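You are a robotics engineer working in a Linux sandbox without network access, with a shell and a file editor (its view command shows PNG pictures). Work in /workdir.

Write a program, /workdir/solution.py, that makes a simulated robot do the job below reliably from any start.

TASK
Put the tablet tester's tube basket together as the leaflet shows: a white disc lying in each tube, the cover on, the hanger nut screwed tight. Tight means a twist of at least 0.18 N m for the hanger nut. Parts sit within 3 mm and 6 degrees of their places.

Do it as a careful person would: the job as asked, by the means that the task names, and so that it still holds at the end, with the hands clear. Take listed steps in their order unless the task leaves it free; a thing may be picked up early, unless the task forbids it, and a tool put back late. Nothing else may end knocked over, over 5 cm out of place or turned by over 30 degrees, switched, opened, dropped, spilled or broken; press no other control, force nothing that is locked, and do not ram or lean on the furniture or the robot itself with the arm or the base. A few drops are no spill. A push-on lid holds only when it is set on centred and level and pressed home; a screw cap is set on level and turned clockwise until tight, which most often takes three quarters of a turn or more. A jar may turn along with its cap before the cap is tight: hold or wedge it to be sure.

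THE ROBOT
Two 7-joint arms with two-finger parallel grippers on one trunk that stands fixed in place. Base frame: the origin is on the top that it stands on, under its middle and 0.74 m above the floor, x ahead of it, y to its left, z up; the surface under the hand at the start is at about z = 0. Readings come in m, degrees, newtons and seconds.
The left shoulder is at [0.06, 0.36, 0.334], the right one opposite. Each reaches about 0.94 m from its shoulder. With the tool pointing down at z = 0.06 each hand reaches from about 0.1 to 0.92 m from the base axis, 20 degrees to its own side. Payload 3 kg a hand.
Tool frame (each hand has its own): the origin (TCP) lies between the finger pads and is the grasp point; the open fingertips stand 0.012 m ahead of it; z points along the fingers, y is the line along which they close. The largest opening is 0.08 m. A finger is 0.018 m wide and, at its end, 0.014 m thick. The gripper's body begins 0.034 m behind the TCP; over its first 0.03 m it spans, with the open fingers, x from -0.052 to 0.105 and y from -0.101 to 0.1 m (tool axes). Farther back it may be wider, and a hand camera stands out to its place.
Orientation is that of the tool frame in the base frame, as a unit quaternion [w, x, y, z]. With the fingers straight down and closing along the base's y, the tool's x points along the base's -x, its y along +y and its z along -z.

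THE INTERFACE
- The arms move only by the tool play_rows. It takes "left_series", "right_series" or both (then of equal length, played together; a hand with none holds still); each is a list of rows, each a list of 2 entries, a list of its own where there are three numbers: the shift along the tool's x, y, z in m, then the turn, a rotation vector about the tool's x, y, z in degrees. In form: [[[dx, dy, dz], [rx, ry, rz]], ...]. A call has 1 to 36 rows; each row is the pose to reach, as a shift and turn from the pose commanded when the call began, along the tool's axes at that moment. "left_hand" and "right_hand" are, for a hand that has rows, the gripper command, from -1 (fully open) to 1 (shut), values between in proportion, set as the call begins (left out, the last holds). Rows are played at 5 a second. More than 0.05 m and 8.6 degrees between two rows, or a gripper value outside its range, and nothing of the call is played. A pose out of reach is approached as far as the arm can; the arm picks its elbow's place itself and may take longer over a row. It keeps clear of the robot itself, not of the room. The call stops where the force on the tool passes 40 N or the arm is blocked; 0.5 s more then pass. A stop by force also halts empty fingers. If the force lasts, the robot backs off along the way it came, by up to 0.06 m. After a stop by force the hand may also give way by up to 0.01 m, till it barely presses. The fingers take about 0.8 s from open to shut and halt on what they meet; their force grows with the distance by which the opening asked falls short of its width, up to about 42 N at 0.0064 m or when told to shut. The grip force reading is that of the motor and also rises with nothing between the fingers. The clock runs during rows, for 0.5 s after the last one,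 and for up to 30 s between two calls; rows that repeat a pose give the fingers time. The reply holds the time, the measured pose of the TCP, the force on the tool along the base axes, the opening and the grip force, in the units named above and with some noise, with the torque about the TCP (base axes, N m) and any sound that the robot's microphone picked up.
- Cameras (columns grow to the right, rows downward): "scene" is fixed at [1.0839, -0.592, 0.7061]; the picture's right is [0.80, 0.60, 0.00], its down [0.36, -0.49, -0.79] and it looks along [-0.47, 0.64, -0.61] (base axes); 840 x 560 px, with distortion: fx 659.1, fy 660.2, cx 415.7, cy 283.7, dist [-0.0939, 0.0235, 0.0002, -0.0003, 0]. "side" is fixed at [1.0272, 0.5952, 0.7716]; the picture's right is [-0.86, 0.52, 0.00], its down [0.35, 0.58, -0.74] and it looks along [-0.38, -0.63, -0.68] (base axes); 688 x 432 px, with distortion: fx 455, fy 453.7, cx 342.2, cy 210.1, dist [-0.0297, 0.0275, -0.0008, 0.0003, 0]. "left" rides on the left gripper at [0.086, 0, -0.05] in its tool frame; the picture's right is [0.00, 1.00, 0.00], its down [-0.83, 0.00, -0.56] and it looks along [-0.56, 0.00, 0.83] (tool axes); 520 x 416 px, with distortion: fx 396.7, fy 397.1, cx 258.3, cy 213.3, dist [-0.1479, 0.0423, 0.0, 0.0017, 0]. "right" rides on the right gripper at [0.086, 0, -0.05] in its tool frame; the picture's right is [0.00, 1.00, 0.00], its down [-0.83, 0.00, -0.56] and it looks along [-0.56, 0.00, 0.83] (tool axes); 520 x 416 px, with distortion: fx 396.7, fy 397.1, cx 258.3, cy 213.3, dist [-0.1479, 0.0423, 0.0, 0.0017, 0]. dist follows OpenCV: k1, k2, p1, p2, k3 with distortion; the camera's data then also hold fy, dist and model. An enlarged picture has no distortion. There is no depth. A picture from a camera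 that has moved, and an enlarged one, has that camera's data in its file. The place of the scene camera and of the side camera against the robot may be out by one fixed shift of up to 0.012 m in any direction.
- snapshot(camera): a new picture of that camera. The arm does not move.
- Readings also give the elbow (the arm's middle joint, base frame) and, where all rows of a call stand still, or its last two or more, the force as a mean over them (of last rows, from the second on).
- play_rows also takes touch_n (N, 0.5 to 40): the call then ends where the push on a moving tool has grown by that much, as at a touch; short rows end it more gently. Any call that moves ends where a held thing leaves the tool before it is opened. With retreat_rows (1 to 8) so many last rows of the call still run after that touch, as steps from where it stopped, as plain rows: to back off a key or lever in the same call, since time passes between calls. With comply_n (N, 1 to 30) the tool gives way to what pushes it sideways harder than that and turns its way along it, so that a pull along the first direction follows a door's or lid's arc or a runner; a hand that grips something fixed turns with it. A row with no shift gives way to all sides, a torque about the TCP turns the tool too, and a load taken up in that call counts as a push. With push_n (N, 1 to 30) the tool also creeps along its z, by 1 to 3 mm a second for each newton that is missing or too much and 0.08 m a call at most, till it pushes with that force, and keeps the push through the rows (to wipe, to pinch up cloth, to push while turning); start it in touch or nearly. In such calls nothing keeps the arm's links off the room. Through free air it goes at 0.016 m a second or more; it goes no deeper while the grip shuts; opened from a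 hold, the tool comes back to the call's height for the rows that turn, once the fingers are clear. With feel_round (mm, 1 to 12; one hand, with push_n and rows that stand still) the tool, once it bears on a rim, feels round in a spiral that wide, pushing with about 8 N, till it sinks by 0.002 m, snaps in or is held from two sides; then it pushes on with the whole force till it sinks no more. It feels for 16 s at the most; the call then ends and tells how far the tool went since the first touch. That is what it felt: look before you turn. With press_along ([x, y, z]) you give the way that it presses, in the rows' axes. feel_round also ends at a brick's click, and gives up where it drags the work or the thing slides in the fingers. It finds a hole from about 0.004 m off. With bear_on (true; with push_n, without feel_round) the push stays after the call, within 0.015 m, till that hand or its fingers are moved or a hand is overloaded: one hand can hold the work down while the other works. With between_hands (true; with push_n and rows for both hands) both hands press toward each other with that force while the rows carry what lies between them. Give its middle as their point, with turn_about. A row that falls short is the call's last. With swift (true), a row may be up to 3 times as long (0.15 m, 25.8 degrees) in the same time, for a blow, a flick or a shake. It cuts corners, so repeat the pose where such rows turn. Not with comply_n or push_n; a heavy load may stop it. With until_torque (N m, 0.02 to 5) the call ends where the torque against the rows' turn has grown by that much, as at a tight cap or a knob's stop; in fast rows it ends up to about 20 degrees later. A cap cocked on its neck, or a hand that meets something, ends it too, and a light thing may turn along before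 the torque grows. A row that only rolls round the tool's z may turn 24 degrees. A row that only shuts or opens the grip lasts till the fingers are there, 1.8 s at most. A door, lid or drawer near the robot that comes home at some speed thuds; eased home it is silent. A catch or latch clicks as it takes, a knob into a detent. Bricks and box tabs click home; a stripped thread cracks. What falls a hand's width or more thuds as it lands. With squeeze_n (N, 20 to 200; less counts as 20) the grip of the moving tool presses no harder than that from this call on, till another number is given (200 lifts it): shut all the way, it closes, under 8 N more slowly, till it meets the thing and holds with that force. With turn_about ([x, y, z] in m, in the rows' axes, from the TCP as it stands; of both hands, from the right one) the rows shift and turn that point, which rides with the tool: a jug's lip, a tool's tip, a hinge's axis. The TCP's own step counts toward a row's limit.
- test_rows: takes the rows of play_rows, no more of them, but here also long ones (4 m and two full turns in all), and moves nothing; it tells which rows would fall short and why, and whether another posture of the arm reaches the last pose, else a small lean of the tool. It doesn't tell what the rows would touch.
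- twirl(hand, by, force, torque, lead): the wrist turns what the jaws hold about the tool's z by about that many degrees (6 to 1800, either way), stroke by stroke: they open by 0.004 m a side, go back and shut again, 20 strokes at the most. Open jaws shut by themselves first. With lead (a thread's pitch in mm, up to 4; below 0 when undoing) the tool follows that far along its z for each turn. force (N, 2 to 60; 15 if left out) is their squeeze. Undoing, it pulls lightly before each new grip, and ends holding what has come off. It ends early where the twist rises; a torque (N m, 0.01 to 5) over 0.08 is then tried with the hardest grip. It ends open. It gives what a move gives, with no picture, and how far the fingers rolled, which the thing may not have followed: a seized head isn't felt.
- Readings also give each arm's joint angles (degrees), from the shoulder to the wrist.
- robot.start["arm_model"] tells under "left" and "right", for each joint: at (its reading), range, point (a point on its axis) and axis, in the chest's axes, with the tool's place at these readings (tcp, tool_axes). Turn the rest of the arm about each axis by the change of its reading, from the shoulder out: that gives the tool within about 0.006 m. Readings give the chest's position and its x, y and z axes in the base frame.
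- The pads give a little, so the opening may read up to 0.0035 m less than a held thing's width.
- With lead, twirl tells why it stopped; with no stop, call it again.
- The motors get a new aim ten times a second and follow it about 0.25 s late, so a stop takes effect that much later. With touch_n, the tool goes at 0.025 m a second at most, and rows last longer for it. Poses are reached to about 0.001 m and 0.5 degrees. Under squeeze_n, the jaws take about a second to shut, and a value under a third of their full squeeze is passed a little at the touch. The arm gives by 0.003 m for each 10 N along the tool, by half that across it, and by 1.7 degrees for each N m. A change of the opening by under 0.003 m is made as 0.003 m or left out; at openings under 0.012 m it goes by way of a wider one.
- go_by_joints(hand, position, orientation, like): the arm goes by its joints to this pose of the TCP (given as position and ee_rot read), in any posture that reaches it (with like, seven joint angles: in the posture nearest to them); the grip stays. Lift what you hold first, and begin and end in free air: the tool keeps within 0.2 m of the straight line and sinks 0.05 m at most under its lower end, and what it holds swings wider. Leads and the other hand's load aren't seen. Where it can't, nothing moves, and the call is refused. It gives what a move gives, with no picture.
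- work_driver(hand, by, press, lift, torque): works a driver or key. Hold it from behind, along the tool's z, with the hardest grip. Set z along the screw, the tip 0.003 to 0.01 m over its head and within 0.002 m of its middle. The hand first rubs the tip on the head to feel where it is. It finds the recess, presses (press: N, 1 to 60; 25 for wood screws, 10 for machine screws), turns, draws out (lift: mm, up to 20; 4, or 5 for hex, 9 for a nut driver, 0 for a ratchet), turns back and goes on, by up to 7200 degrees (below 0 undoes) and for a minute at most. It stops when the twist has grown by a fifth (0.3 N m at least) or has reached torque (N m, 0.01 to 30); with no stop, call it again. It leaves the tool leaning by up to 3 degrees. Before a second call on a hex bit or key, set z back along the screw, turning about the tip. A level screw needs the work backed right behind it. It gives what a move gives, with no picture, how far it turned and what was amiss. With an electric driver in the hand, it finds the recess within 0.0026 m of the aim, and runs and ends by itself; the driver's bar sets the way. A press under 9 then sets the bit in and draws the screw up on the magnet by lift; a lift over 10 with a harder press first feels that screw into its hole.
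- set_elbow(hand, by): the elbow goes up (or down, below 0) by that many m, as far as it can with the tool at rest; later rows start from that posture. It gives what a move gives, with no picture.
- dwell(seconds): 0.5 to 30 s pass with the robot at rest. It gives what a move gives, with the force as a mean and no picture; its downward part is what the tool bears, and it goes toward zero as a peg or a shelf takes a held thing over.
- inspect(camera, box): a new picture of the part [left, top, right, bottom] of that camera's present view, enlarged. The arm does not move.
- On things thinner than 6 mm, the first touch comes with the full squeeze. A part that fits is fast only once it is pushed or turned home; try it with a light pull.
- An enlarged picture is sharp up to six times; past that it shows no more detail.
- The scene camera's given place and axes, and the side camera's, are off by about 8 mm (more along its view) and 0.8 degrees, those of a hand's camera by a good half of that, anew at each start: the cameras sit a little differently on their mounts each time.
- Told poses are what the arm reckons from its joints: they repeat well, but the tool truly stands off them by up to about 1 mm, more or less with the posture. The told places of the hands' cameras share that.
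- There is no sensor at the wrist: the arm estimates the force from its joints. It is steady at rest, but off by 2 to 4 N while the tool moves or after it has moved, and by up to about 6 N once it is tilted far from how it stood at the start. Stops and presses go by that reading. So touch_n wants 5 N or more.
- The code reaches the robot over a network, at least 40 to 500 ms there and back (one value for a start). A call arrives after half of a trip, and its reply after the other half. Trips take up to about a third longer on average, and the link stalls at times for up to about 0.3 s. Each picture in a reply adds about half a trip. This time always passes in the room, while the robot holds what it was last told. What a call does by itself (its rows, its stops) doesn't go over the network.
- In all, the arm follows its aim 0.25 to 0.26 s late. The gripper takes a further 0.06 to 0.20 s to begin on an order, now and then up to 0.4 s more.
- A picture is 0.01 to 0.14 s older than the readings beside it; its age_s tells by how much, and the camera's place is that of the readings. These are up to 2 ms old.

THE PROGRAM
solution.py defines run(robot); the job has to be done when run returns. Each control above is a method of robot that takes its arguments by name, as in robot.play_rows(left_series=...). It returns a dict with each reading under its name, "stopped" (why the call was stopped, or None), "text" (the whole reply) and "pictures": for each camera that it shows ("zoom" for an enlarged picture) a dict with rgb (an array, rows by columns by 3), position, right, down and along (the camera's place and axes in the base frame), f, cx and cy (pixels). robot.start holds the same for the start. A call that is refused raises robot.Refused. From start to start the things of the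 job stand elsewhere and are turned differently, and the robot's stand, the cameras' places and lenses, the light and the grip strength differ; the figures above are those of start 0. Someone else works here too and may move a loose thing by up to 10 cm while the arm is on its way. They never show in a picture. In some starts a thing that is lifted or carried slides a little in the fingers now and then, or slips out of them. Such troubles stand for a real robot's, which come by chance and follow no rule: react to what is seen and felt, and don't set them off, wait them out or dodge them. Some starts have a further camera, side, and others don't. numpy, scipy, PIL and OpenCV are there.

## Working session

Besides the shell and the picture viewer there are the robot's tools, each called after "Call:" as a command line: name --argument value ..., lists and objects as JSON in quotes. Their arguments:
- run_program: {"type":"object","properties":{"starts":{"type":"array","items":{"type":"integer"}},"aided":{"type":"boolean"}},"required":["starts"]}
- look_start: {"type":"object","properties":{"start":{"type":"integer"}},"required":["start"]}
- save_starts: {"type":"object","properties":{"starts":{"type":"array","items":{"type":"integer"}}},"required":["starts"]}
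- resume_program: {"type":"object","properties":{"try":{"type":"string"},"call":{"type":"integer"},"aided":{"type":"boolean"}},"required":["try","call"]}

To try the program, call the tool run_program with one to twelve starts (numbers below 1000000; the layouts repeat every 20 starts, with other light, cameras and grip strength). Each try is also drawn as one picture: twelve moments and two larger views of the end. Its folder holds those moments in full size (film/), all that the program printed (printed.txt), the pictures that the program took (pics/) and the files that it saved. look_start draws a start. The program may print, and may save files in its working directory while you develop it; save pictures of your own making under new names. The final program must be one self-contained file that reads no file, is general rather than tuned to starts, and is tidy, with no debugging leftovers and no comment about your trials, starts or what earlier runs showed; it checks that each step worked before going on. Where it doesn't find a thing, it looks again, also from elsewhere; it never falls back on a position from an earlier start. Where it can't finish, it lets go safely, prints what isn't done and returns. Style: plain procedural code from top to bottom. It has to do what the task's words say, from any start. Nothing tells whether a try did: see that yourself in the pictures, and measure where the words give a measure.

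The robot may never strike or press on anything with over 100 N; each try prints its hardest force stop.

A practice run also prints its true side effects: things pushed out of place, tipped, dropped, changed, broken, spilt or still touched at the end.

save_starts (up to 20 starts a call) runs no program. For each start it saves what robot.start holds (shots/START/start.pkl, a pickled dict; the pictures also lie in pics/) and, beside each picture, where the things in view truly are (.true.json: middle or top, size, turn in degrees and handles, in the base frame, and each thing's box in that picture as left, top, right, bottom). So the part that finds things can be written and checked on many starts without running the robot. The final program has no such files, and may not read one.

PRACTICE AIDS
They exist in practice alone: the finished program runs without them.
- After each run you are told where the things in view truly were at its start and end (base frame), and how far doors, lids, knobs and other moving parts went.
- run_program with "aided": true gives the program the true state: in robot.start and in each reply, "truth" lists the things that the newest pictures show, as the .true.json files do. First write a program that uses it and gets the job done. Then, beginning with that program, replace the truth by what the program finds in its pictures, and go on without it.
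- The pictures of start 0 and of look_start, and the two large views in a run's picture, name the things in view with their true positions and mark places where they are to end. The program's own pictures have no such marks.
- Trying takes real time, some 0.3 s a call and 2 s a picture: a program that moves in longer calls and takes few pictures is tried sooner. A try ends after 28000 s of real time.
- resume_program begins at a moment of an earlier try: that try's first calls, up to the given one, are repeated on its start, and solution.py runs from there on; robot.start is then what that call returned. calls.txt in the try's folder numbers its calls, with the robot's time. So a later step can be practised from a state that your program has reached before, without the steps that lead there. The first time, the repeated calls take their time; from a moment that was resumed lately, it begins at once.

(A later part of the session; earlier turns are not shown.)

```bash
cd /workdir && grep -vE " found (disc|cover|plate)| pegs|CHECKP|held |basket 0|aim " runs/035_start73/log.txt | sed -n 60,150p | cut -c1-200
```

```text
 404.0 c208 v82 seat 0.75 change [0.02 0.03 0.01 0.00 -0.00 -0.05]
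 407.5 c211 v83 seat 0.75 change [0.02 0.04 0.01 0.00 -0.00 -0.01]
 411.9 c213 v83 enter tube 0 rise 0.00 short 0.11 [1.00 0.50 3.00]
 415.7 c217 v84 check tube 0 0.91 [0.02 -0.05 -0.28 0.00 -0.00 -0.00] 
 423.9 c221 v86 measure right tube 0.95 [438.75 -269.60 9.05] tilt 0.05 moved [0.28 0.40 0.60] 
 426.9 c223 v87 take right tube 0.93 shift [-0.16 0.24 -0.13] angles [15.00 -0.05 -0.03] open 39.80
 430.3 c225 v87 gripped 24.80 25.20 in hand [-0.68 -0.04 82.87] [0.01 0.00 -1.00]
 437.1 c228 v88 seat 0.70 change [-0.01 0.01 -0.00 0.00 -0.00 0.02]
 440.9 c231 v89 seat 0.70 change [-0.03 0.01 0.01 0.00 -0.00 0.08]
 444.4 c234 v90 seat 0.69 change [-0.03 0.03 0.01 0.00 -0.01 0.08]
 448.9 c236 v90 enter tube 1 rise 0.00 short 0.05 [0.90 0.30 1.90]
 452.7 c240 v91 check tube 1 0.92 [-0.09 0.06 -0.38 -0.00 -0.00 -0.00] 
 460.1 c244 v93 measure right tube 0.93 [646.94 -269.82 8.82] tilt 0.04 moved [0.17 0.07 0.18] 
 462.8 c246 v94 take right tube 0.93 shift [-0.10 0.19 -0.01] angles [75.00 -0.02 -0.03] open 39.80
 466.0 c248 v94 gripped 24.80 25.50 in hand [0.19 0.01 82.48] [-0.00 -0.00 -1.00]
 471.0 c250 v94 MISS [24.45 -72.00 7.57 -0.34 -0.15 2.32] [1.50 14.40 22.30 117.30 -7.60 49.50 -42.00]
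 471.0 c250 v94 TROUBLE the right arm was stopped on its way
 513.1 c280 v106 find basket [[0.69 [604.11 -49.90 8.91]]]
 527.2 c285 v108 basket again [0.78 0.64] [604.69 -48.20 9.25] 82.74
 527.2 c285 v108 found nut 0.52 [310.71 69.76 16.95] 110.85 
 527.2 c285 v108 found tube 0.86 [614.97 -175.36 8.85] 0.46 
 527.2 c285 v108 found tube 0.70 [654.80 -381.85 9.02] 0.33 
 527.2 c285 v108 found tube 0.68 [411.24 -43.34 8.45] 0.45 
 527.2 c285 v108 found tube 0.36 [318.93 -132.36 13.00] 90.23 
 577.8 c310 v120 found nut 0.54 [310.11 69.52 17.14] 110.50 
 577.8 c310 v120 found tube 0.84 [614.25 -175.94 8.96] 0.05 
 577.8 c310 v120 found tube 0.73 [654.90 -381.79 8.84] 0.17 
 577.8 c310 v120 found tube 0.66 [409.86 -45.38 9.61] 0.66 
 577.8 c310 v120 found tube 0.36 [318.13 -135.94 13.07] 89.38 
 600.6 c315 v122 check tube 2 0.29 [0.03 -0.06 16.29 0.00 0.00 0.00] 
 600.6 c315 v122 check tube 2 0.26 [0.08 -0.23 14.90 0.01 0.00 0.00] 
 606.3 c319 v124 check tube 3 0.24 [0.29 -0.01 0.19 -0.00 0.01 0.00] 
 606.3 c319 v124 check tube 3 0.23 [-0.05 -0.02 15.83 0.00 -0.00 0.00] 
 611.9 c323 v126 check tube 4 0.15 [0.11 -0.05 8.42 0.00 0.00 0.00] 
 611.9 c323 v126 check tube 4 0.31 [-0.05 0.07 16.55 -0.00 -0.00 -0.00] 
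 617.6 c327 v128 check tube 5 0.18 [-0.10 -0.02 15.96 0.00 -0.00 -0.00] 
 617.6 c327 v128 check tube 5 0.17 [-0.09 0.13 7.63 -0.00 -0.00 -0.00] 
 624.5 c331 v130 measure right tube 0.94 [614.55 -176.00 9.17] tilt 0.04 moved [0.24 -0.06 0.21] 
 627.1 c333 v131 take right tube 0.93 shift [-0.11 0.21 -0.15] angles [75.00 -0.02 -0.03] open 39.80
 630.5 c335 v131 gripped 24.80 24.80 in hand [-0.18 0.19 82.66] [0.00 -0.00 -1.00]
 636.0 c338 v132 seat 0.72 change [0.03 0.03 -0.00 0.00 0.00 -0.08]
 639.8 c341 v133 seat 0.66 change [0.01 0.00 0.01 0.00 -0.00 0.02]
 643.5 c344 v134 seat 0.62 change [0.03 0.02 0.01 0.00 -0.00 -0.01]
 648.0 c346 v134 enter tube 2 rise 0.00 short -0.17 [0.10 -0.10 0.40]
 651.7 c350 v135 check tube 2 0.91 [0.06 0.17 -0.15 -0.01 0.00 -0.00] 
 659.7 c354 v137 measure right tube 0.90 [655.24 -381.56 8.58] tilt 0.04 moved [0.27 0.12 -0.27] 
 662.8 c356 v138 take right tube 0.87 shift [-0.08 0.01 0.01] angles [-0.00 -0.02 0.03] open 39.80
 666.0 c358 v138 gripped 24.80 25.10 in hand [0.04 -0.13 82.41] [0.00 0.00 -1.00]
 675.2 c361 v139 seat 0.65 change [-0.01 0.03 0.01 0.00 0.00 -0.05]
 679.0 c364 v140 seat 0.57 change [-0.01 -0.03 0.02 0.00 -0.00 -0.03]
 682.5 c367 v141 seat 0.57 change [-0.03 -0.07 0.02 0.00 0.00 0.02]
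 687.0 c369 v141 enter tube 3 rise 0.00 short 0.44 [0.80 0.20 0.60]
 690.8 c373 v142 check tube 3 0.89 [-0.29 0.03 -0.09 -0.00 -0.01 -0.00] 
 697.9 c377 v144 measure right tube 0.94 [410.73 -43.32 8.01] tilt 0.00 moved [0.62 1.69 -1.60] 
 700.7 c379 v145 take right tube 0.93 shift [0.60 0.06 0.28] angles [45.00 0.00 0.00] open 39.80
 704.1 c381 v145 gripped 24.80 25.20 in hand [-0.27 -0.18 82.30] [-0.00 0.00 -1.00]
 710.4 c384 v146 seat 0.70 change [0.11 -0.04 0.00 0.00 -0.00 -0.08]
 714.2 c387 v147 seat 0.68 change [0.13 -0.06 0.01 0.00 -0.00 -0.04]
 717.7 c390 v148 seat 0.62 change [0.16 -0.08 0.03 0.00 -0.00 -0.10]
 722.1 c392 v148 enter tube 4 rise 0.00 short -0.17 [-0.40 1.30 1.00]
 725.9 c396 v149 check tube 4 0.89 [-0.02 -0.38 0.10 0.01 -0.00 0.00] 
 736.5 c400 v151 measure right tube 0.41 [396.22 -133.15 14.36] tilt 89.20 moved [0.65 0.16 1.41] 
 736.5 c400 v151 TROUBLE the tube is not where it was seen
 782.0 c429 v163 find basket [[0.69 [604.85 -48.43 8.87]]]
 796.6 c434 v165 basket again [0.68 0.62] [604.75 -48.42 8.75] 82.35
 796.6 c434 v165 found nut 0.64 [309.85 69.68 16.71] 111.04 
 848.2 c459 v177 found nut 0.60 [309.84 69.66 16.98] 110.87 
 868.4 c464 v179 check tube 5 0.20 [-0.01 0.06 7.96 -0.00 -0.00 -0.00] 
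 868.4 c464 v179 check tube 5 0.21 [-0.01 -0.06 15.81 0.00 -0.00 0.00] 
 868.4 c464 v179 TROUBLE no tube is to be found
 909.5 c493 v191 find basket [[0.72 [603.87 -50.05 8.84]]]
 923.7 c498 v193 basket again [0.68 0.63] [604.72 -48.49 7.38] 82.36
 923.7 c498 v193 found nut 0.58 [310.25 69.74 16.92] 110.60 
 975.5 c523 v205 found nut 0.58 [310.10 69.70 17.14] 110.41 
 996.1 c528 v207 check tube 5 0.18 [-0.07 0.09 7.68 -0.00 -0.00 -0.00] 
 996.1 c528 v207 check tube 5 0.21 [-0.24 -0.07 7.64 0.00 -0.01 -0.00] 
 996.1 c528 v207 TROUBLE no tube is to be found
1038.1 c557 v219 find basket [[0.69 [604.51 -48.65 8.25]]]
1052.6 c562 v221 basket again [0.66 0.60] [604.42 -48.50 8.36] 82.33
1052.6 c562 v221 found nut 0.55 [309.69 69.39 17.15] 110.87 
1104.3 c587 v233 found nut 0.60 [309.62 69.62 17.00] 111.08 
1125.4 c592 v235 check tube 5 0.18 [-0.18 -0.02 7.27 0.00 -0.01 0.00] 
1125.4 c592 v235 check tube 5 0.20 [-0.26 -0.04 15.72 0.00 -0.01 -0.00] 
1125.4 c592 v235 TROUBLE no tube is to be found
1167.0 c621 v247 find basket [[0.70 [603.77 -50.28 8.63]]]
1181.2 c626 v249 basket again [0.65 0.60] [604.48 -48.44 8.47] 82.29
1181.2 c626 v249 found nut 0.63 [309.88 69.48 16.98] 110.77 
1233.0 c651 v261 found nut 0.60 [309.82 69.32 17.14] 110.68 
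1253.9 c656 v263 check tube 5 0.16 [-0.12 0.06 7.49 -0.00 -0.00 -0.00] 
1253.9 c656 v263 check tube 5 0.20 [0.07 -0.01 0.22 0.00 0.00 0.00] 
1253.9 c656 v263 TROUBLE no tube is to be found
```

View /workdir/runs/035_start73/film.png

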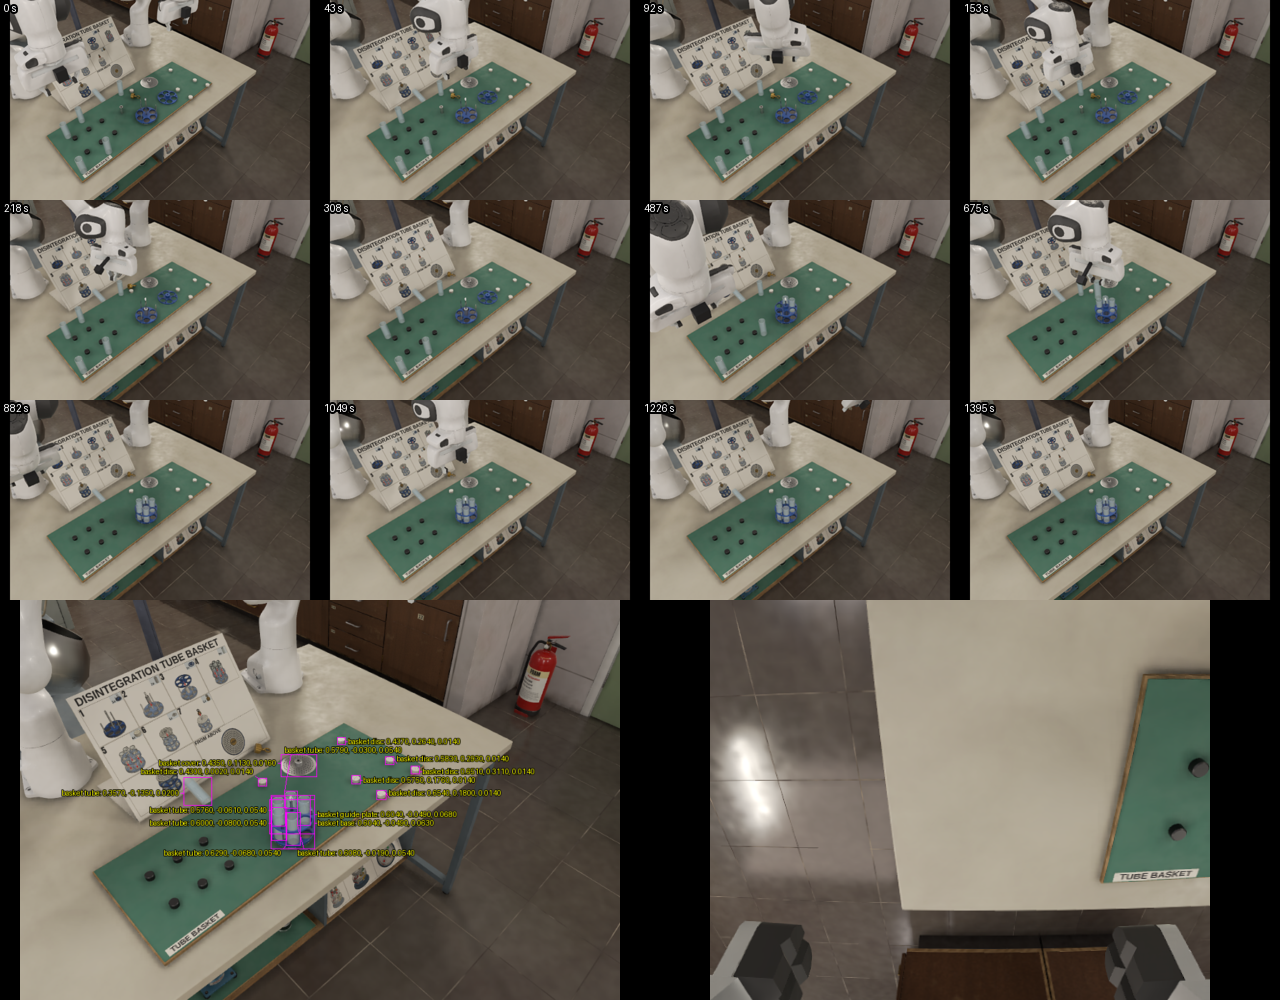

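```bash
cd /workdir && cat src/00_head.py src/10_models.py src/35_detect.py
```

```text
"""Put the disintegration tube basket together: spacer, guide plate, six tubes, six discs, cover, hanger nut.

The hand cameras survey the table and are calibrated on the basket's base. Every part is measured by fitting the
edges of its model to enlarged pictures, once where it lies and once more in the fingers. Parts that lie or lean are
first stood upright on the mat. Lengths are in metres and angles in degrees unless a name says otherwise.
"""
import cv2
import numpy as np
from scipy import ndimage
from scipy.spatial.transform import Rotation

MM = 0.001
UP = np.array([0.0, 0.0, 1.0])
HANDS = ("left", "right")
SIDE = {"left": 1.0, "right": -1.0}
S = {}  # all that is known during one run


class Trouble(Exception):
    """A step went wrong in a way that a fresh look and another attempt may mend."""


# ---------------------------------------------------------------- geometry

def unit(v):
    v = np.asarray(v, float)
    return v / np.maximum(np.linalg.norm(v, axis=-1, keepdims=True), 1e-12)


def norm(v):
    return float(np.linalg.norm(v))


def heading(degrees):
    a = np.radians(degrees)
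    return np.stack([np.cos(a), np.sin(a), 0.0 * a], axis=-1)


def bearing(v):
    return float(np.degrees(np.arctan2(v[1], v[0])))


def wrap(degrees, period=360.0):
    return (degrees + period / 2) % period - period / 2


def angle_between(a, b):
    return float(np.degrees(np.arccos(np.clip(unit(a) @ unit(b), -1.0, 1.0))))


def turn(axis, degrees):
    return Rotation.from_rotvec(unit(axis) * np.radians(degrees)).as_matrix()


def swing(a, b):
    """The smallest rotation that takes direction a to direction b."""
    axis = np.cross(unit(a), unit(b))
    if norm(axis) < 1e-9:
        axis = np.cross(a, [0.6, 0.8, 0.0])
    return turn(axis, angle_between(a, b))


def frame(position, rotation=None):
    T = np.eye(4)
    T[:3, 3] = position
    if rotation is not None:
        T[:3, :3] = rotation
    return T


def invert(T):
    return frame(-T[:3, :3].T @ T[:3, 3], T[:3, :3].T)


def carry(T, points):
    return np.asarray(points, float) @ T[:3, :3].T + T[:3, 3]


def shifted(T, shift):
    return frame(T[:3, 3] + shift, T[:3, :3])


def spun(T, degrees):
    """T turned about its own z axis."""
    return T @ frame([0, 0, 0], turn(UP, degrees))


def nudged(T, step):
    """T shifted by step[:3] and turned about its own origin by the rotation vector step[3:] (radians)."""
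    return frame(T[:3, 3] + step[:3], Rotation.from_rotvec(step[3:]).as_matrix() @ T[:3, :3])


def difference(T, T0):
    """The step that nudges T0 to T."""
    return np.r_[T[:3, 3] - T0[:3, 3], Rotation.from_matrix(T[:3, :3] @ T0[:3, :3].T).as_rotvec()]


def tilt_of(T):
    return angle_between(T[:3, 2], UP)


# ---------------------------------------------------------------- the parts

MAT_TOP = 9.0 * MM
LEAFLET = (0.42, 0.297, 25.0)                            # its width, its height and how far it leans back
RING = 31.0 * MM * heading(60.0 * np.arange(6))          # the tubes' places round the post
RODS = 41.0 * MM * heading(90.0 + 120.0 * np.arange(3))
AXIS = np.zeros((1, 3))
SCATTER = np.r_[AXIS, 5 * MM * heading(60.0 * np.arange(6)), 10 * MM * heading(30.0 * np.arange(12))]
HOLES = np.r_[AXIS, 6.0 * MM * heading(90.0 * np.arange(4))]  # through a disc
ROUNDING = 1.2 * MM                                      # the radius of the nut's edges


def circles(centres, z, r, rule):
    """Circular edges, given in mm. The rule tells from where the edge shows: see edge_shows."""
    return [(c[0], c[1], z * MM, r * MM, rule) for c in centres]


def pillars(centres, z0, z1, r):
    return [(c[0], c[1], z0 * MM, z1 * MM, r * MM) for c in centres]


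def solid(centres, z0, z1, r, holes=(), hole_r=0.0):
    return [(c[0], c[1], z0 * MM, z1 * MM, r * MM, holes, hole_r * MM) for c in centres]


# Each model stands on z = 0 of its own frame: circular edges, pillars whose sides show, and solids that hide edges.
MODELS = {
    "base": dict(
        circles=circles(RING, 11.75, 13.2, "near lip") + circles(RING, 6.0, 13.33, "far foot")
        + circles(AXIS, 12.25, 47.0, "far top") + circles(AXIS, 108.0, 2.0, "top") + circles(RODS, 66.0, 0.75, "top"),
        pillars=pillars(AXIS, 20.0, 106.0, 2.96) + pillars(RODS, 20.0, 61.0, 1.95),
        solids=solid(AXIS, 6.0, 11.5, 46.5, RING, 13.7) + solid(AXIS, 12.0, 106.0, 2.8) + solid(RODS, 12.0, 63.0, 1.8),
        height=108.0 * MM, radius=47.0 * MM),
    "plate": dict(
        circles=circles(RING, 4.9, 13.2, "near lip") + circles(RING, 0.4, 13.35, "far foot")
        + circles(AXIS, 5.25, 46.95, "far top") + circles(AXIS, 0.5, 46.8, "near foot")
        + circles(AXIS, 19.7, 11.0, "near top") + circles(AXIS, 19.3, 3.35, "near lip")
        + circles(RODS, 4.9, 2.37, "near lip"),
        pillars=pillars(AXIS, 7.0, 19.0, 11.0),
        solids=solid(AXIS, 0.5, 4.8, 46.3, RING, 13.7) + solid(AXIS, 6.0, 19.2, 10.6, AXIS, 4.5),
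        height=20.0 * MM, radius=47.0 * MM),
    "cover": dict(
        circles=circles(AXIS, 1.45, 45.0, "top") + circles(AXIS, 14.1, 9.0, "far top") + circles(AXIS, 14.5, 3.32, "top"),
        pillars=pillars(AXIS, 3.0, 13.0, 8.95),
        solids=solid(AXIS, 2.0, 13.8, 8.6, AXIS, 4.0),
        height=14.5 * MM, radius=45.0 * MM),
    "spacer": dict(
        circles=circles(AXIS, 35.5, 7.97, "top rim") + circles(AXIS, 34.7, 3.35, "near lip")
        + circles(AXIS, 0.6, 7.97, "foot rim"),
        pillars=pillars(AXIS, 1.0, 35.0, 7.97), solids=[], height=36.0 * MM, radius=8.0 * MM),
    "tube": dict(
        circles=circles(AXIS, 77.2, 12.87, "top rim") + circles(AXIS, 77.2, 10.9, "top")
        + circles(AXIS, 0.3, 12.87, "foot rim") + circles(AXIS, 0.3, 10.9, "underside"),
        pillars=pillars(AXIS, 2.0, 75.5, 12.87), solids=[], height=77.5 * MM, radius=12.9 * MM),
    "disc": dict(
        circles=circles(AXIS, 9.0, 10.35, "top rim") + circles(AXIS, 0.5, 10.35, "foot rim"),
        pillars=pillars(AXIS, 1.0, 8.5, 10.35), solids=[], height=9.5 * MM, radius=10.35 * MM),
    "nut": dict(
        circles=circles(AXIS, 12.7, 11.6, "top outline") + circles(AXIS, 1.25, 11.6, "foot outline"),
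        pillars=pillars(AXIS, 1.5, 12.5, 12.95) + pillars(AXIS, 20.0, 25.5, 3.0),
        solids=solid(AXIS, 0.6, 13.3, 11.9) + solid(AXIS, 13.0, 18.0, 6.0) + solid(AXIS, 18.0, 28.0, 2.2)
        + solid(AXIS, 29.0, 43.0, 5.5),
        height=44.0 * MM, radius=12.9 * MM, brass=True),
}
TUBE_MOUTH = dict(MODELS["tube"], circles=MODELS["tube"]["circles"][:2], pillars=[])
DISC_FACE = dict(MODELS["disc"], pillars=[], circles=circles(HOLES, 9.5, 0.85, "top") + circles(AXIS, 9.5, 9.8, "top")
                 + circles(AXIS, 0.55, 10.35, "near foot"))
STEPS = ([("spacer", 0), ("plate", 0)] + [(kind, k) for kind in ("tube", "disc") for k in range(6)]
         + [("cover", 0), ("nut", 0)])
SEAT_HEIGHTS = {"spacer": 13.0, "plate": 49.0, "tube": 6.0, "disc": 6.0, "cover": 83.5, "nut": 98.0}


def has(kind):
    """Whether a part of this kind is on the basket."""
    return (kind, 0) in S["fitted"]


def seat_of(kind, number):
    """A part's place in the base's frame."""
    return frame(SEAT_HEIGHTS[kind] * MM * UP + (RING[number] if kind in ("tube", "disc") else 0.0))


def basket_model():
    """The edges of the base with all that has been put on it, but for the parts that lie too deep to show well."""
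    whole = dict(circles=[], pillars=[], solids=[])
    for kind, seat in [("base", np.eye(4))] + [(kind, seat_of(kind, number)) for kind, number in S["fitted"]]:
        x, y, z = seat[:3, 3]
        model = MODELS[kind]
        if kind not in ("disc", "spacer"):
            whole["circles"] += [(a + x, b + y, c + z, *rest) for a, b, c, *rest in model["circles"]]
            whole["pillars"] += [(a + x, b + y, c + z, d + z, r) for a, b, c, d, r in model["pillars"]]
            whole["solids"] += [(a + x, b + y, c + z, d + z, *rest) for a, b, c, d, *rest in model["solids"]]
        if kind == "spacer":
            whole["solids"] += solid(AXIS, 13.0, 49.0, 8.3)
        if kind == "cover":
            whole["solids"] += solid(AXIS, 83.0, 84.0, 44.3)
    return whole


# ---------------------------------------------------------------- finding things in the survey pictures

CELL = 1.5 * MM
PLAN_CORNER = np.array([0.15, -0.69])
PLAN_SHAPE = (480, 920)  # rows run along x, columns along y


def plan_place(row, column):
    return np.stack([PLAN_CORNER[0] + CELL * row, PLAN_CORNER[1] + CELL * column, 0.0 * row], axis=-1)


def plan_cells(places):
    """Places in the base frame as (column, row) in the plan."""
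    return (np.asarray(places)[..., 1::-1] - PLAN_CORNER[::-1]) / CELL


def table_colour(views):
    pixels = np.concatenate([view["rgb"][:300:3, ::3].reshape(-1, 3) for view in views]).astype(float)
    light = pixels.sum(axis=1)
    return np.median(pixels[light > np.percentile(light, 70)], axis=0)


def colour_layers(view):
    """How much each pixel looks like the mat or like each material, without the lens's distortion."""
    red, green, blue = cv2.split(cv2.GaussianBlur(colours_of(view), (0, 0), 0.8) + 0.01)
    light, reddish, bluish = (red + green + blue) / 3, np.log(red / green), np.log(blue / green)
    layers = dict(
        seen=np.ones_like(light), light=light + 3 * np.clip(bluish, -0.02, 0.05),
        green=(reddish < -0.25) & (bluish < 0.02) & (bluish > -0.2), blue=(bluish > 0.3) & (reddish < 0),
        brass=(bluish < -0.25) & (reddish > -0.3), dark=(light < 0.36) & (reddish > -0.25) & (np.abs(bluish) < 0.25),
        glass=(bluish > 0.02) & (bluish < 0.25) & (reddish < -0.02) & (reddish > -0.36) & (light > 0.38),
        pale=(bluish > 0.015) & (bluish < 0.25) & (reddish > -0.11) & (light > 0.45))
    in_the_way = [[[x, side * (view["opening"] / 2 + y), z] for x in (-0.012, 0.012) for y in (-0.002, 0.025)
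                   for z in (-0.03, 0.013)] for side in (-1, 1)]
    held = S["held"][view["hand"]]
    for corners in in_the_way + ([carry(held["in hand"], part_points(held["kind"]))] if held else []):
        pixels = project(view, carry(view["tool"], corners))[0].astype(np.int32)
        cv2.fillConvexPoly(layers["seen"], cv2.convexHull(pixels), 0)
    lens = np.array([[view["focal"][0], 0, view["centre"][0]], [0, view["focal"][1], view["centre"][1]], [0, 0, 1]])
    view["lens"] = cv2.getOptimalNewCameraMatrix(lens, view["dist"], light.shape[::-1], 1)[0]
    maps = cv2.initUndistortRectifyMap(lens, view["dist"], None, view["lens"], light.shape[::-1], cv2.CV_32FC1)
    view["layers"] = {name: cv2.remap((layer * layers["seen"]).astype(np.float32), *maps, cv2.INTER_LINEAR)
                      for name, layer in layers.items()}


def plan_of(views, name, *heights):
    """One colour layer of all views, laid onto level planes at these heights and averaged."""
    total, count = np.zeros(PLAN_SHAPE, np.float32), np.zeros(PLAN_SHAPE, np.float32)
    for view in views:
        for z in heights:
            cell_to_base = np.array([[0, CELL, PLAN_CORNER[0]], [CELL, 0, PLAN_CORNER[1]], [0, 0, z], [0, 0, 1]])
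            warp = view["lens"] @ (invert(camera_of(view)) @ cell_to_base)[:3]
            for sums, layer in ((total, name), (count, "seen")):
                sums += cv2.warpPerspective(view["layers"][layer], warp, PLAN_SHAPE[::-1],
                                            flags=cv2.INTER_LINEAR | cv2.WARP_INVERSE_MAP)
    return total / np.maximum(count, 0.5 * len(heights))


def ring_mean(plan, inner, outer):
    """The plan's mean over a ring round each cell; the radii are in mm."""
    steps = np.arange(-int(outer * MM / CELL), int(outer * MM / CELL) + 1) * CELL / MM
    radius = np.hypot(*np.meshgrid(steps, steps))
    kernel = ((radius >= inner) & (radius <= outer)).astype(np.float32)
    return cv2.filter2D(plan, -1, kernel / kernel.sum())


def peaks(score, least, apart, most):
    """The places of the best scores."""
    score, places = cv2.GaussianBlur(score.astype(np.float32), (0, 0), 1.0), []
    while len(places) < most and score.max() > least:
        row, column = np.unravel_index(score.argmax(), score.shape)
        places.append(plan_place(row, column))
        cv2.circle(score, (int(column), int(row)), int(apart / CELL), 0.0, -1)
    return places


def find_mat(views):
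    """The mat's pose (at the middle of its top) and half its size, the wooden rim included."""
    green = cv2.morphologyEx((plan_of(views, "green", MAT_TOP) > 0.5).astype(np.uint8), cv2.MORPH_OPEN, np.ones((5, 5)))
    outlines = cv2.findContours(green, cv2.RETR_EXTERNAL, cv2.CHAIN_APPROX_NONE)[0]
    if not outlines:
        raise Trouble("the mat is not in view")
    box = cv2.boxPoints(cv2.minAreaRect(max(outlines, key=cv2.contourArea)))
    corners = plan_place(box[:, 1], box[:, 0])
    sides = sorted([corners[1] - corners[0], corners[2] - corners[1]], key=norm)
    pose = frame(corners.mean(axis=0) + MAT_TOP * UP, turn(UP, wrap(bearing(sides[1]) - 90, 180)))
    return pose, np.array([norm(sides[0]), norm(sides[1])]) / 2 + 3.0 * MM


def beyond_mat(places):
    """How far outside the mat's edge places lie; below zero on the mat."""
    pose, half = S["mat"]
    return (np.abs(carry(invert(pose), places)[..., :2]) - half).max(axis=-1)


def ground(place):
    return MAT_TOP if beyond_mat(place) < 0 else 0.0


def find_table(views):
    """Which cells of the plan are table top near the mat. The table's far edge runs along the mat's."""
    pose, half = S["mat"]
    xs = half[0] + np.arange(0.012, 0.15, CELL)
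    places = carry(pose, np.stack(np.broadcast_arrays(xs[:, None], np.linspace(-0.4, 0.4, 100), 0.0), axis=-1))
    light = np.median(sample(plan_of(views, "light", 0.0), plan_cells(places)), axis=1)
    edge = xs[2 + np.abs(light[4:] - light[:-4]).argmax()]
    places = plan_place(*np.indices(PLAN_SHAPE))
    return (beyond_mat(places) < 0.16) & (carry(invert(pose), places)[..., 0] < edge) & (np.abs(places[..., 1]) < 0.58)


def find_leaflet(views):
    """The pose of the leaflet's board: at the middle of its lower edge, with x towards the mat."""
    light = plan_of(views, "light", 3 * MM)
    line = np.clip(cv2.GaussianBlur(light, (0, 0), 4.0) - cv2.GaussianBlur(light, (0, 0), 0.8), -0.08, 0.08)
    paper = plan_of(views, "pale", 10 * MM)
    xs, ys = np.arange(0.18, 0.48, CELL), np.arange(-0.4, 0.4, 4 * MM)
    length, best = int(LEAFLET[0] / (4 * MM)), (-1.0, None)
    for yaw in np.arange(-30.0, 30.1, 0.5):
        places = np.stack(np.broadcast_arrays(xs[:, None] - 0.33, ys[None, :], 0.0), axis=-1) @ turn(UP, yaw).T
        places[..., 0] += 0.33
        cells, back = plan_cells(places), plan_cells(places - 15 * MM * heading(yaw))
        front = plan_cells(places + 12 * MM * heading(yaw))
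        merit = (5 * sample(line, cells) + sample(paper, back) - sample(paper, front)) * (beyond_mat(places) > 0.02)
        merit = ndimage.uniform_filter1d(merit - 0.25, length, axis=1, mode="constant")
        if merit.max() > best[0]:
            best = (merit.max(), frame(places[np.unravel_index(merit.argmax(), merit.shape)], turn(UP, yaw)))
    return best[1]


def views_on(views, place, most=4):
    """The views that show a place best."""
    good = [view for view in views if in_picture(view, project(view, place)[0], 15)
            and not behind_fingers(view, place[None])[0]]
    return sorted(good, key=lambda view: angle_between(camera_of(view)[:3, 2], place - camera_of(view)[:3, 3]))[:most]


def middle_of(kind, pose):
    return carry(pose, [0.0, 0.0, 7 * MM if kind == "nut" else MODELS[kind]["height"] / 2])


def resting(kind, place, axis=UP, height=None):
    """The pose of a part whose middle is over the place, standing or lying on what is there."""
    back = middle_of(kind, np.eye(4))[2]
    if height is None:
        height = ground(place) + (back if axis[2] > 0.5 else MODELS[kind]["radius"])
    return frame(np.r_[place[:2], height] - back * axis, swing(UP, axis))


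def level(pose, height):
    """The pose stood straight, with its foot at this height."""
    return frame(np.r_[pose[:2, 3], height], swing(pose[:3, 2], UP) @ pose[:3, :3])


def propped_nut(place, way):
    """The pose of the nut when it has tipped over on to its ring, which lies flat in that direction."""
    return resting("nut", place, unit(way - 0.38 * UP), ground(place) + 14.2 * MM)


def resting_poses(kind, place):
    """The ways in which a part may rest at a place: standing, lying or leaning on the mat's edge."""
    poses = [resting(kind, place)]
    if abs(beyond_mat(place)) < 0.012:
        poses.append(shifted(poses[0], (MAT_TOP - 2 * ground(place)) * UP))
    if kind not in ("plate", "cover"):
        poses += [resting(kind, place, heading(yaw)) for yaw in range(0, 360 if kind == "nut" else 180, 30)]
    if kind == "nut":
        poses += [propped_nut(place, heading(yaw)) for yaw in range(0, 360, 30)]
    if kind in ("disc", "plate", "cover") and abs(beyond_mat(place)) < MODELS[kind]["radius"]:
        outward = unit([beyond_mat(place + MM * axis) - beyond_mat(place - MM * axis) for axis in np.eye(3)])
        lean, height = {"disc": (42.0, 10 * MM), "plate": (10.0, 18 * MM), "cover": (11.0, 15 * MM)}[kind]
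        poses.append(resting(kind, place, turn(np.cross(UP, outward), lean) @ UP, height))
    return poses


def spins_of(pose, views, height=7 * MM):
    """The pose of the base or the plate, turned so that its six holes match the picture, in both ways that can be."""
    spins = np.arange(0.0, 60.0, 2.0)
    spots = (RING[:, None] + 9 * MM * heading(45.0 * np.arange(8))).reshape(-1, 3) + height * UP
    blue = np.zeros(len(spins))
    for view in views:
        colours = colours_of(view)
        pixels = project(view, carry(pose, [spots @ turn(UP, spin).T for spin in spins]))[0]
        blue += sample(colours[..., 2] - colours[..., 1], pixels).mean(axis=1)
    return [spun(pose, spins[blue.argmin()] + more) for more in (0.0, 60.0)]


def best_fit(model, poses, views, reach, prior, finest=0.9 * MM, screens=()):
    return max((fit(model, pose, views, reach, prior, screens, finest) for pose in poses), key=lambda found: found[1])


def agreement(model, pose, views):
    """A pose's support in each view alone, averaged: the views differ a little on where the hand was."""
    return np.mean([fit(model, pose, [view], 0.8 * MM, stiffness(0.6 * MM, 0.4 * MM, 0.5, 1.0))[1] for view in views])


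def nut_poses(views, place):
    """How the nut may rest, from its brass outline: the body is the thickest part and the ring the farthest."""
    column, row = np.round(plan_cells(place)).astype(int)
    near = np.hypot(*(np.indices(PLAN_SHAPE) - np.array([row, column])[:, None, None])) < 48 * MM / CELL
    brass = near & (plan_of(views, "brass", ground(place) + 12 * MM) > 0.4) & (np.abs(beyond_mat(
        plan_place(*np.indices(PLAN_SHAPE)))) > 4 * MM)
    spots = plan_place(*np.nonzero(brass)) - place
    far = spots[np.linalg.norm(spots, axis=1) > 17 * MM]
    ways = [unit(far.mean(axis=0))] if len(far) else []
    return resting_poses("nut", place) + [pose for way in ways for pose in (resting("nut", place, way), propped_nut(place, way))]


def round_patches(plan, free):
    """The places where a colour covers a patch as wide as the basket."""
    return peaks((ring_mean(plan, 0, 46) + ring_mean(plan, 38, 46) - 2 * ring_mean(plan, 50, 58)) * free, 0.25, 0.07, 3)


def guesses(views, kind, free):
    """For each likely place of a kind of part, the poses that it may have there."""
    if kind == "plate":
        for place in round_patches(plan_of(views, "blue", 17 * MM), free):
            yield [one for pose in resting_poses(kind, place) for one in spins_of(pose, views_on(views, place))]
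    elif kind == "cover":
        for place in round_patches(plan_of(views, "pale", 10 * MM), free):
            yield resting_poses(kind, place)
    elif kind == "nut":
        for place in peaks(ring_mean(plan_of(views, "brass", 19 * MM), 0, 10) * free, 0.4, 0.05, 2):
            yield nut_poses(views, place)
    elif kind == "tube":
        glass = plan_of(views, "glass", 0.025, 0.04, 0.055, 0.07)
        for place in peaks(ring_mean(glass, 0, 12) * free, 0.25, 0.022, 14):
            yield [resting(kind, place + step) for step in np.r_[AXIS, 7 * MM * heading(60.0 * np.arange(6))]]
        glass = plan_of(views, "glass", 0.016)
        for place in peaks(ring_mean(glass, 0, 38) * (ring_mean(glass, 0, 10) > 0.55) * free, 0.2, 0.04, 8):
            circle = heading(np.arange(0.0, 180.0, 5.0))
            lengthwise = place + circle[:, None] * np.linspace(-0.036, 0.036, 19)[:, None]
            match = sample(ring_mean(glass, 0, 9), plan_cells(lengthwise)).mean(axis=1)
            yield [resting(kind, place, circle[match.argmax()])]
    elif kind == "spacer":
        top = MAT_TOP + 36 * MM
        light = plan_of(views, "light", top)
        score = (ring_mean(light, 4, 7.5) - ring_mean(light, 0, 3)) * ring_mean(plan_of(views, "pale", top), 4, 7.5)
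        for place in peaks(score * free, 0.04, 0.02, 4):
            yield [resting(kind, place)]
        if S["surveys"] > 1:
            for place in peaks(ring_mean(plan_of(views, "pale", 14 * MM), 0, 12) * free, 0.2, 0.03, 10):
                yield resting_poses(kind, place)
    else:
        light = np.where(beyond_mat(plan_place(*np.indices(PLAN_SHAPE))) < 0, plan_of(views, "light", 17 * MM),
                         plan_of(views, "light", 11 * MM))
        bumps = cv2.morphologyEx(light, cv2.MORPH_TOPHAT, np.ones((19, 19)))
        for place in peaks((ring_mean(bumps, 0, 8) - ring_mean(bumps, 14, 20)) * free, 0.05, 0.02, 12):
            yield resting_poses(kind, place)


def footprint(kind, pose, margin):
    """The cells of the plan that a part covers."""
    model = MODELS[kind]
    ends = plan_cells(carry(pose, [[0, 0, 0], [0, 0, model["height"]]])).round().astype(int)
    return cv2.line(np.zeros(PLAN_SHAPE, np.uint8), *map(tuple, ends), 1, int(2 * (model["radius"] + margin) / CELL))


def find_parts(views, kind, count, free):
    """The parts of a kind that the pictures bear out best. Their cells are taken off the free ones."""
    found = []
    for poses in guesses(views, kind, free) if count else []:
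        near = views_on(views, middle_of(kind, poses[0]))
        if near:
            pose, support = best_fit(MODELS[kind], poses, near, 4 * MM, stiffness(6 * MM, 1.5 * MM, 3.0, 10.0))
            middle = middle_of(kind, pose)
            doubts = sum(other == kind and norm(place - middle) < 0.015 for other, place in S["mistaken"])
            doubts += kind in ("disc", "spacer") and np.all(np.abs(carry(invert(S["label"]), middle)[:2]) < [0.02, 0.07])
            found.append(dict(kind=kind, pose=pose, support=support * 0.6 ** doubts))
    S.setdefault("dev found", {})[kind] = found  # dev
    parts = []
    for part in sorted(found, key=lambda part: -part["support"]):
        column, row = plan_cells(middle_of(kind, part["pose"])).round().astype(int)
        if len(parts) < count and part["support"] > 0.3 and free[row, column]:
            parts.append(part)
            free &= footprint(kind, part["pose"], 3 * MM) == 0
    return parts


def find_basket(views):
    """Poses that the basket may have, the likeliest first. Each picture is fitted alone, as the cameras may not be
    calibrated yet, and what looks more like the loose guide plate goes last."""
    holes = 52 * MM if has("plate") else 7 * MM
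    plan = plan_of(views, "blue", MAT_TOP + 10 * MM, MAT_TOP + holes)
    prior, found = stiffness(8 * MM, 1.5 * MM, 0.5, 10.0), []
    for place in round_patches(plan, open_table()):
        fits, merit = [], 0.0
        for view in views_on(views, place + holes * UP, 3):
            poses = spins_of(resting("base", place), [view], holes)
            fits.append(best_fit(basket_model(), poses, [view], 7 * MM, prior))
            merit += fits[-1][1] - (0.0 if has("plate") else best_fit(MODELS["plate"], poses, [view], 7 * MM, prior)[1])
        if fits:
            found.append((merit / len(fits), max(fits, key=lambda one: one[1])[0]))
    log("find basket", [(merit, pose[:3, 3] * 1e3) for merit, pose in found])  # dev
    return [level(pose, ground(pose[:3, 3])) for _, pose in sorted(found, key=lambda one: -one[0])]


def find_label(views):
    """The pose of the printed strip on the mat, whose letters can pass for edges of small parts."""
    pose, half = S["mat"]
    xs, ys = (np.arange(4 * MM - size, size - 4 * MM, CELL) for size in half)
    places = carry(pose, np.stack(np.broadcast_arrays(xs[:, None], ys[None, :], 0.0), axis=-1))
    light = sample(plan_of(views, "light", MAT_TOP), plan_cells(places))
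    strip = ndimage.uniform_filter(light - cv2.morphologyEx(light, cv2.MORPH_OPEN, np.ones((31, 1))), (9, 75), mode="constant")
    return frame(places[np.unravel_index(strip.argmax(), strip.shape)], pose[:3, :3])


def find_furniture(views):
    S["mat"] = find_mat(views)
    S["table"], S["leaflet"], S["label"] = find_table(views), find_leaflet(views), find_label(views)


def open_table():
    """The cells of the plan where a part may lie."""
    behind = carry(invert(S["leaflet"]), plan_place(*np.indices(PLAN_SHAPE)))
    leaflet = (behind[..., 0] < 5 * MM) & (np.abs(behind[..., 1]) < LEAFLET[0] / 2 + 0.01 - 0.4 * behind[..., 0])
    return S["table"] & ~leaflet


def find_loose(views, counts):
    """The loose parts, so many of each kind at most, and the mat's pegs, which are as large as discs but black."""
    free = open_table() & (footprint("base", S["basket"], 3 * MM) == 0)
    parts = [part for kind in ("plate", "cover", "nut", "tube") for part in find_parts(views, kind, counts[kind], free)]
    on_mat = beyond_mat(plan_place(*np.indices(PLAN_SHAPE))) < -0.01
    pegs = peaks(ring_mean(plan_of(views, "dark", 17 * MM), 0, 8) * on_mat * free, 0.3, 0.03, 8)
    for peg in pegs:
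        free &= footprint("disc", frame(peg), 3 * MM) == 0
    return parts + [part for kind in ("spacer", "disc") for part in find_parts(views, kind, counts[kind], free)], pegs
```

```bash
cd /workdir && cat dv.py | head -70; python3 dv.py 035_start73 150 151 && ls runs | grep -E "start(13|33|53|73)$"; grep -n "tube" runs/035_start73/printed.txt | head
```

```text
"""dev helpers: D=rundata('006_start25') -> views with rgb, state loaded into S"""
from vis import *
import sys
globals().update(lib())
G['log']=lambda *a: None
def rundata(name):
    d=pickle.load(open(f'runs/{name}/data.pkl','rb'))
    for i,v in enumerate(d['views']): v['rgb']=cv2.imdecode(np.frombuffer(v['png'],np.uint8),1); v['number']=i
    S.clear(); S.update(d['state']); return d['views'],d['truth']
def model_of(f): return MODELS[f['model']] if isinstance(f['model'],str) else f['model']
def shown(v,scale=1,last=True):
    im=cv2.resize(v['rgb'][...,::-1].copy(),None,fx=scale,fy=scale,interpolation=cv2.INTER_CUBIC); best={}
    for f in v['fits']:
        k=f['model'] if isinstance(f['model'],str) else 'basket'
        if k not in best or last or f['support']>best[k]['support']: best[k]=f
    for (k,f),c in zip(best.items(),((0,0,255),(0,255,0),(255,0,255),(0,255,255))):
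        p,t=edges_in_view(model_of(f),f['pose'],v,0.002,f['screens'])
        for u in project(v,carry(f['pose'],p))[0]: cv2.circle(im,tuple(int(round(a)) for a in (u+0.5)*scale-0.5),1,c,-1)
    cv2.putText(im,'v%d '%v['number']+' '.join('%s %.2f'%(k,f['support']) for k,f in best.items()),(3,14),0,0.5,(0,255,255),1)
    return im
if __name__=='__main__':
    V,T=rundata(sys.argv[1]); ids=[int(a) for a in sys.argv[2:] if a.lstrip('-').isdigit()]
    raw='raw' in sys.argv
    mont([V[i]['rgb'][...,::-1].copy() if raw else shown(V[i],last='best' not in sys.argv) for i in ids],'v/a.png',min(len(ids),3 if len(ids)!=4 else 2) if 'small' not in sys.argv else 4,520 if 'small' not in sys.argv else 340)
004_start13
030_start53
035_start73
2:At the tube: the right arm was stopped on its way.
3:At the tube: the tube is not where it was seen.
4:At the tube: no tube is to be found.
5:At the tube: no tube is to be found.
6:At the tube: no tube is to be found.
7:At the tube: no tube is to be found.
8:At the tube: no tube is to be found.
9:Not done: tube, disc, disc, disc, disc, disc, disc, cover, nut, tightening the nut.
```

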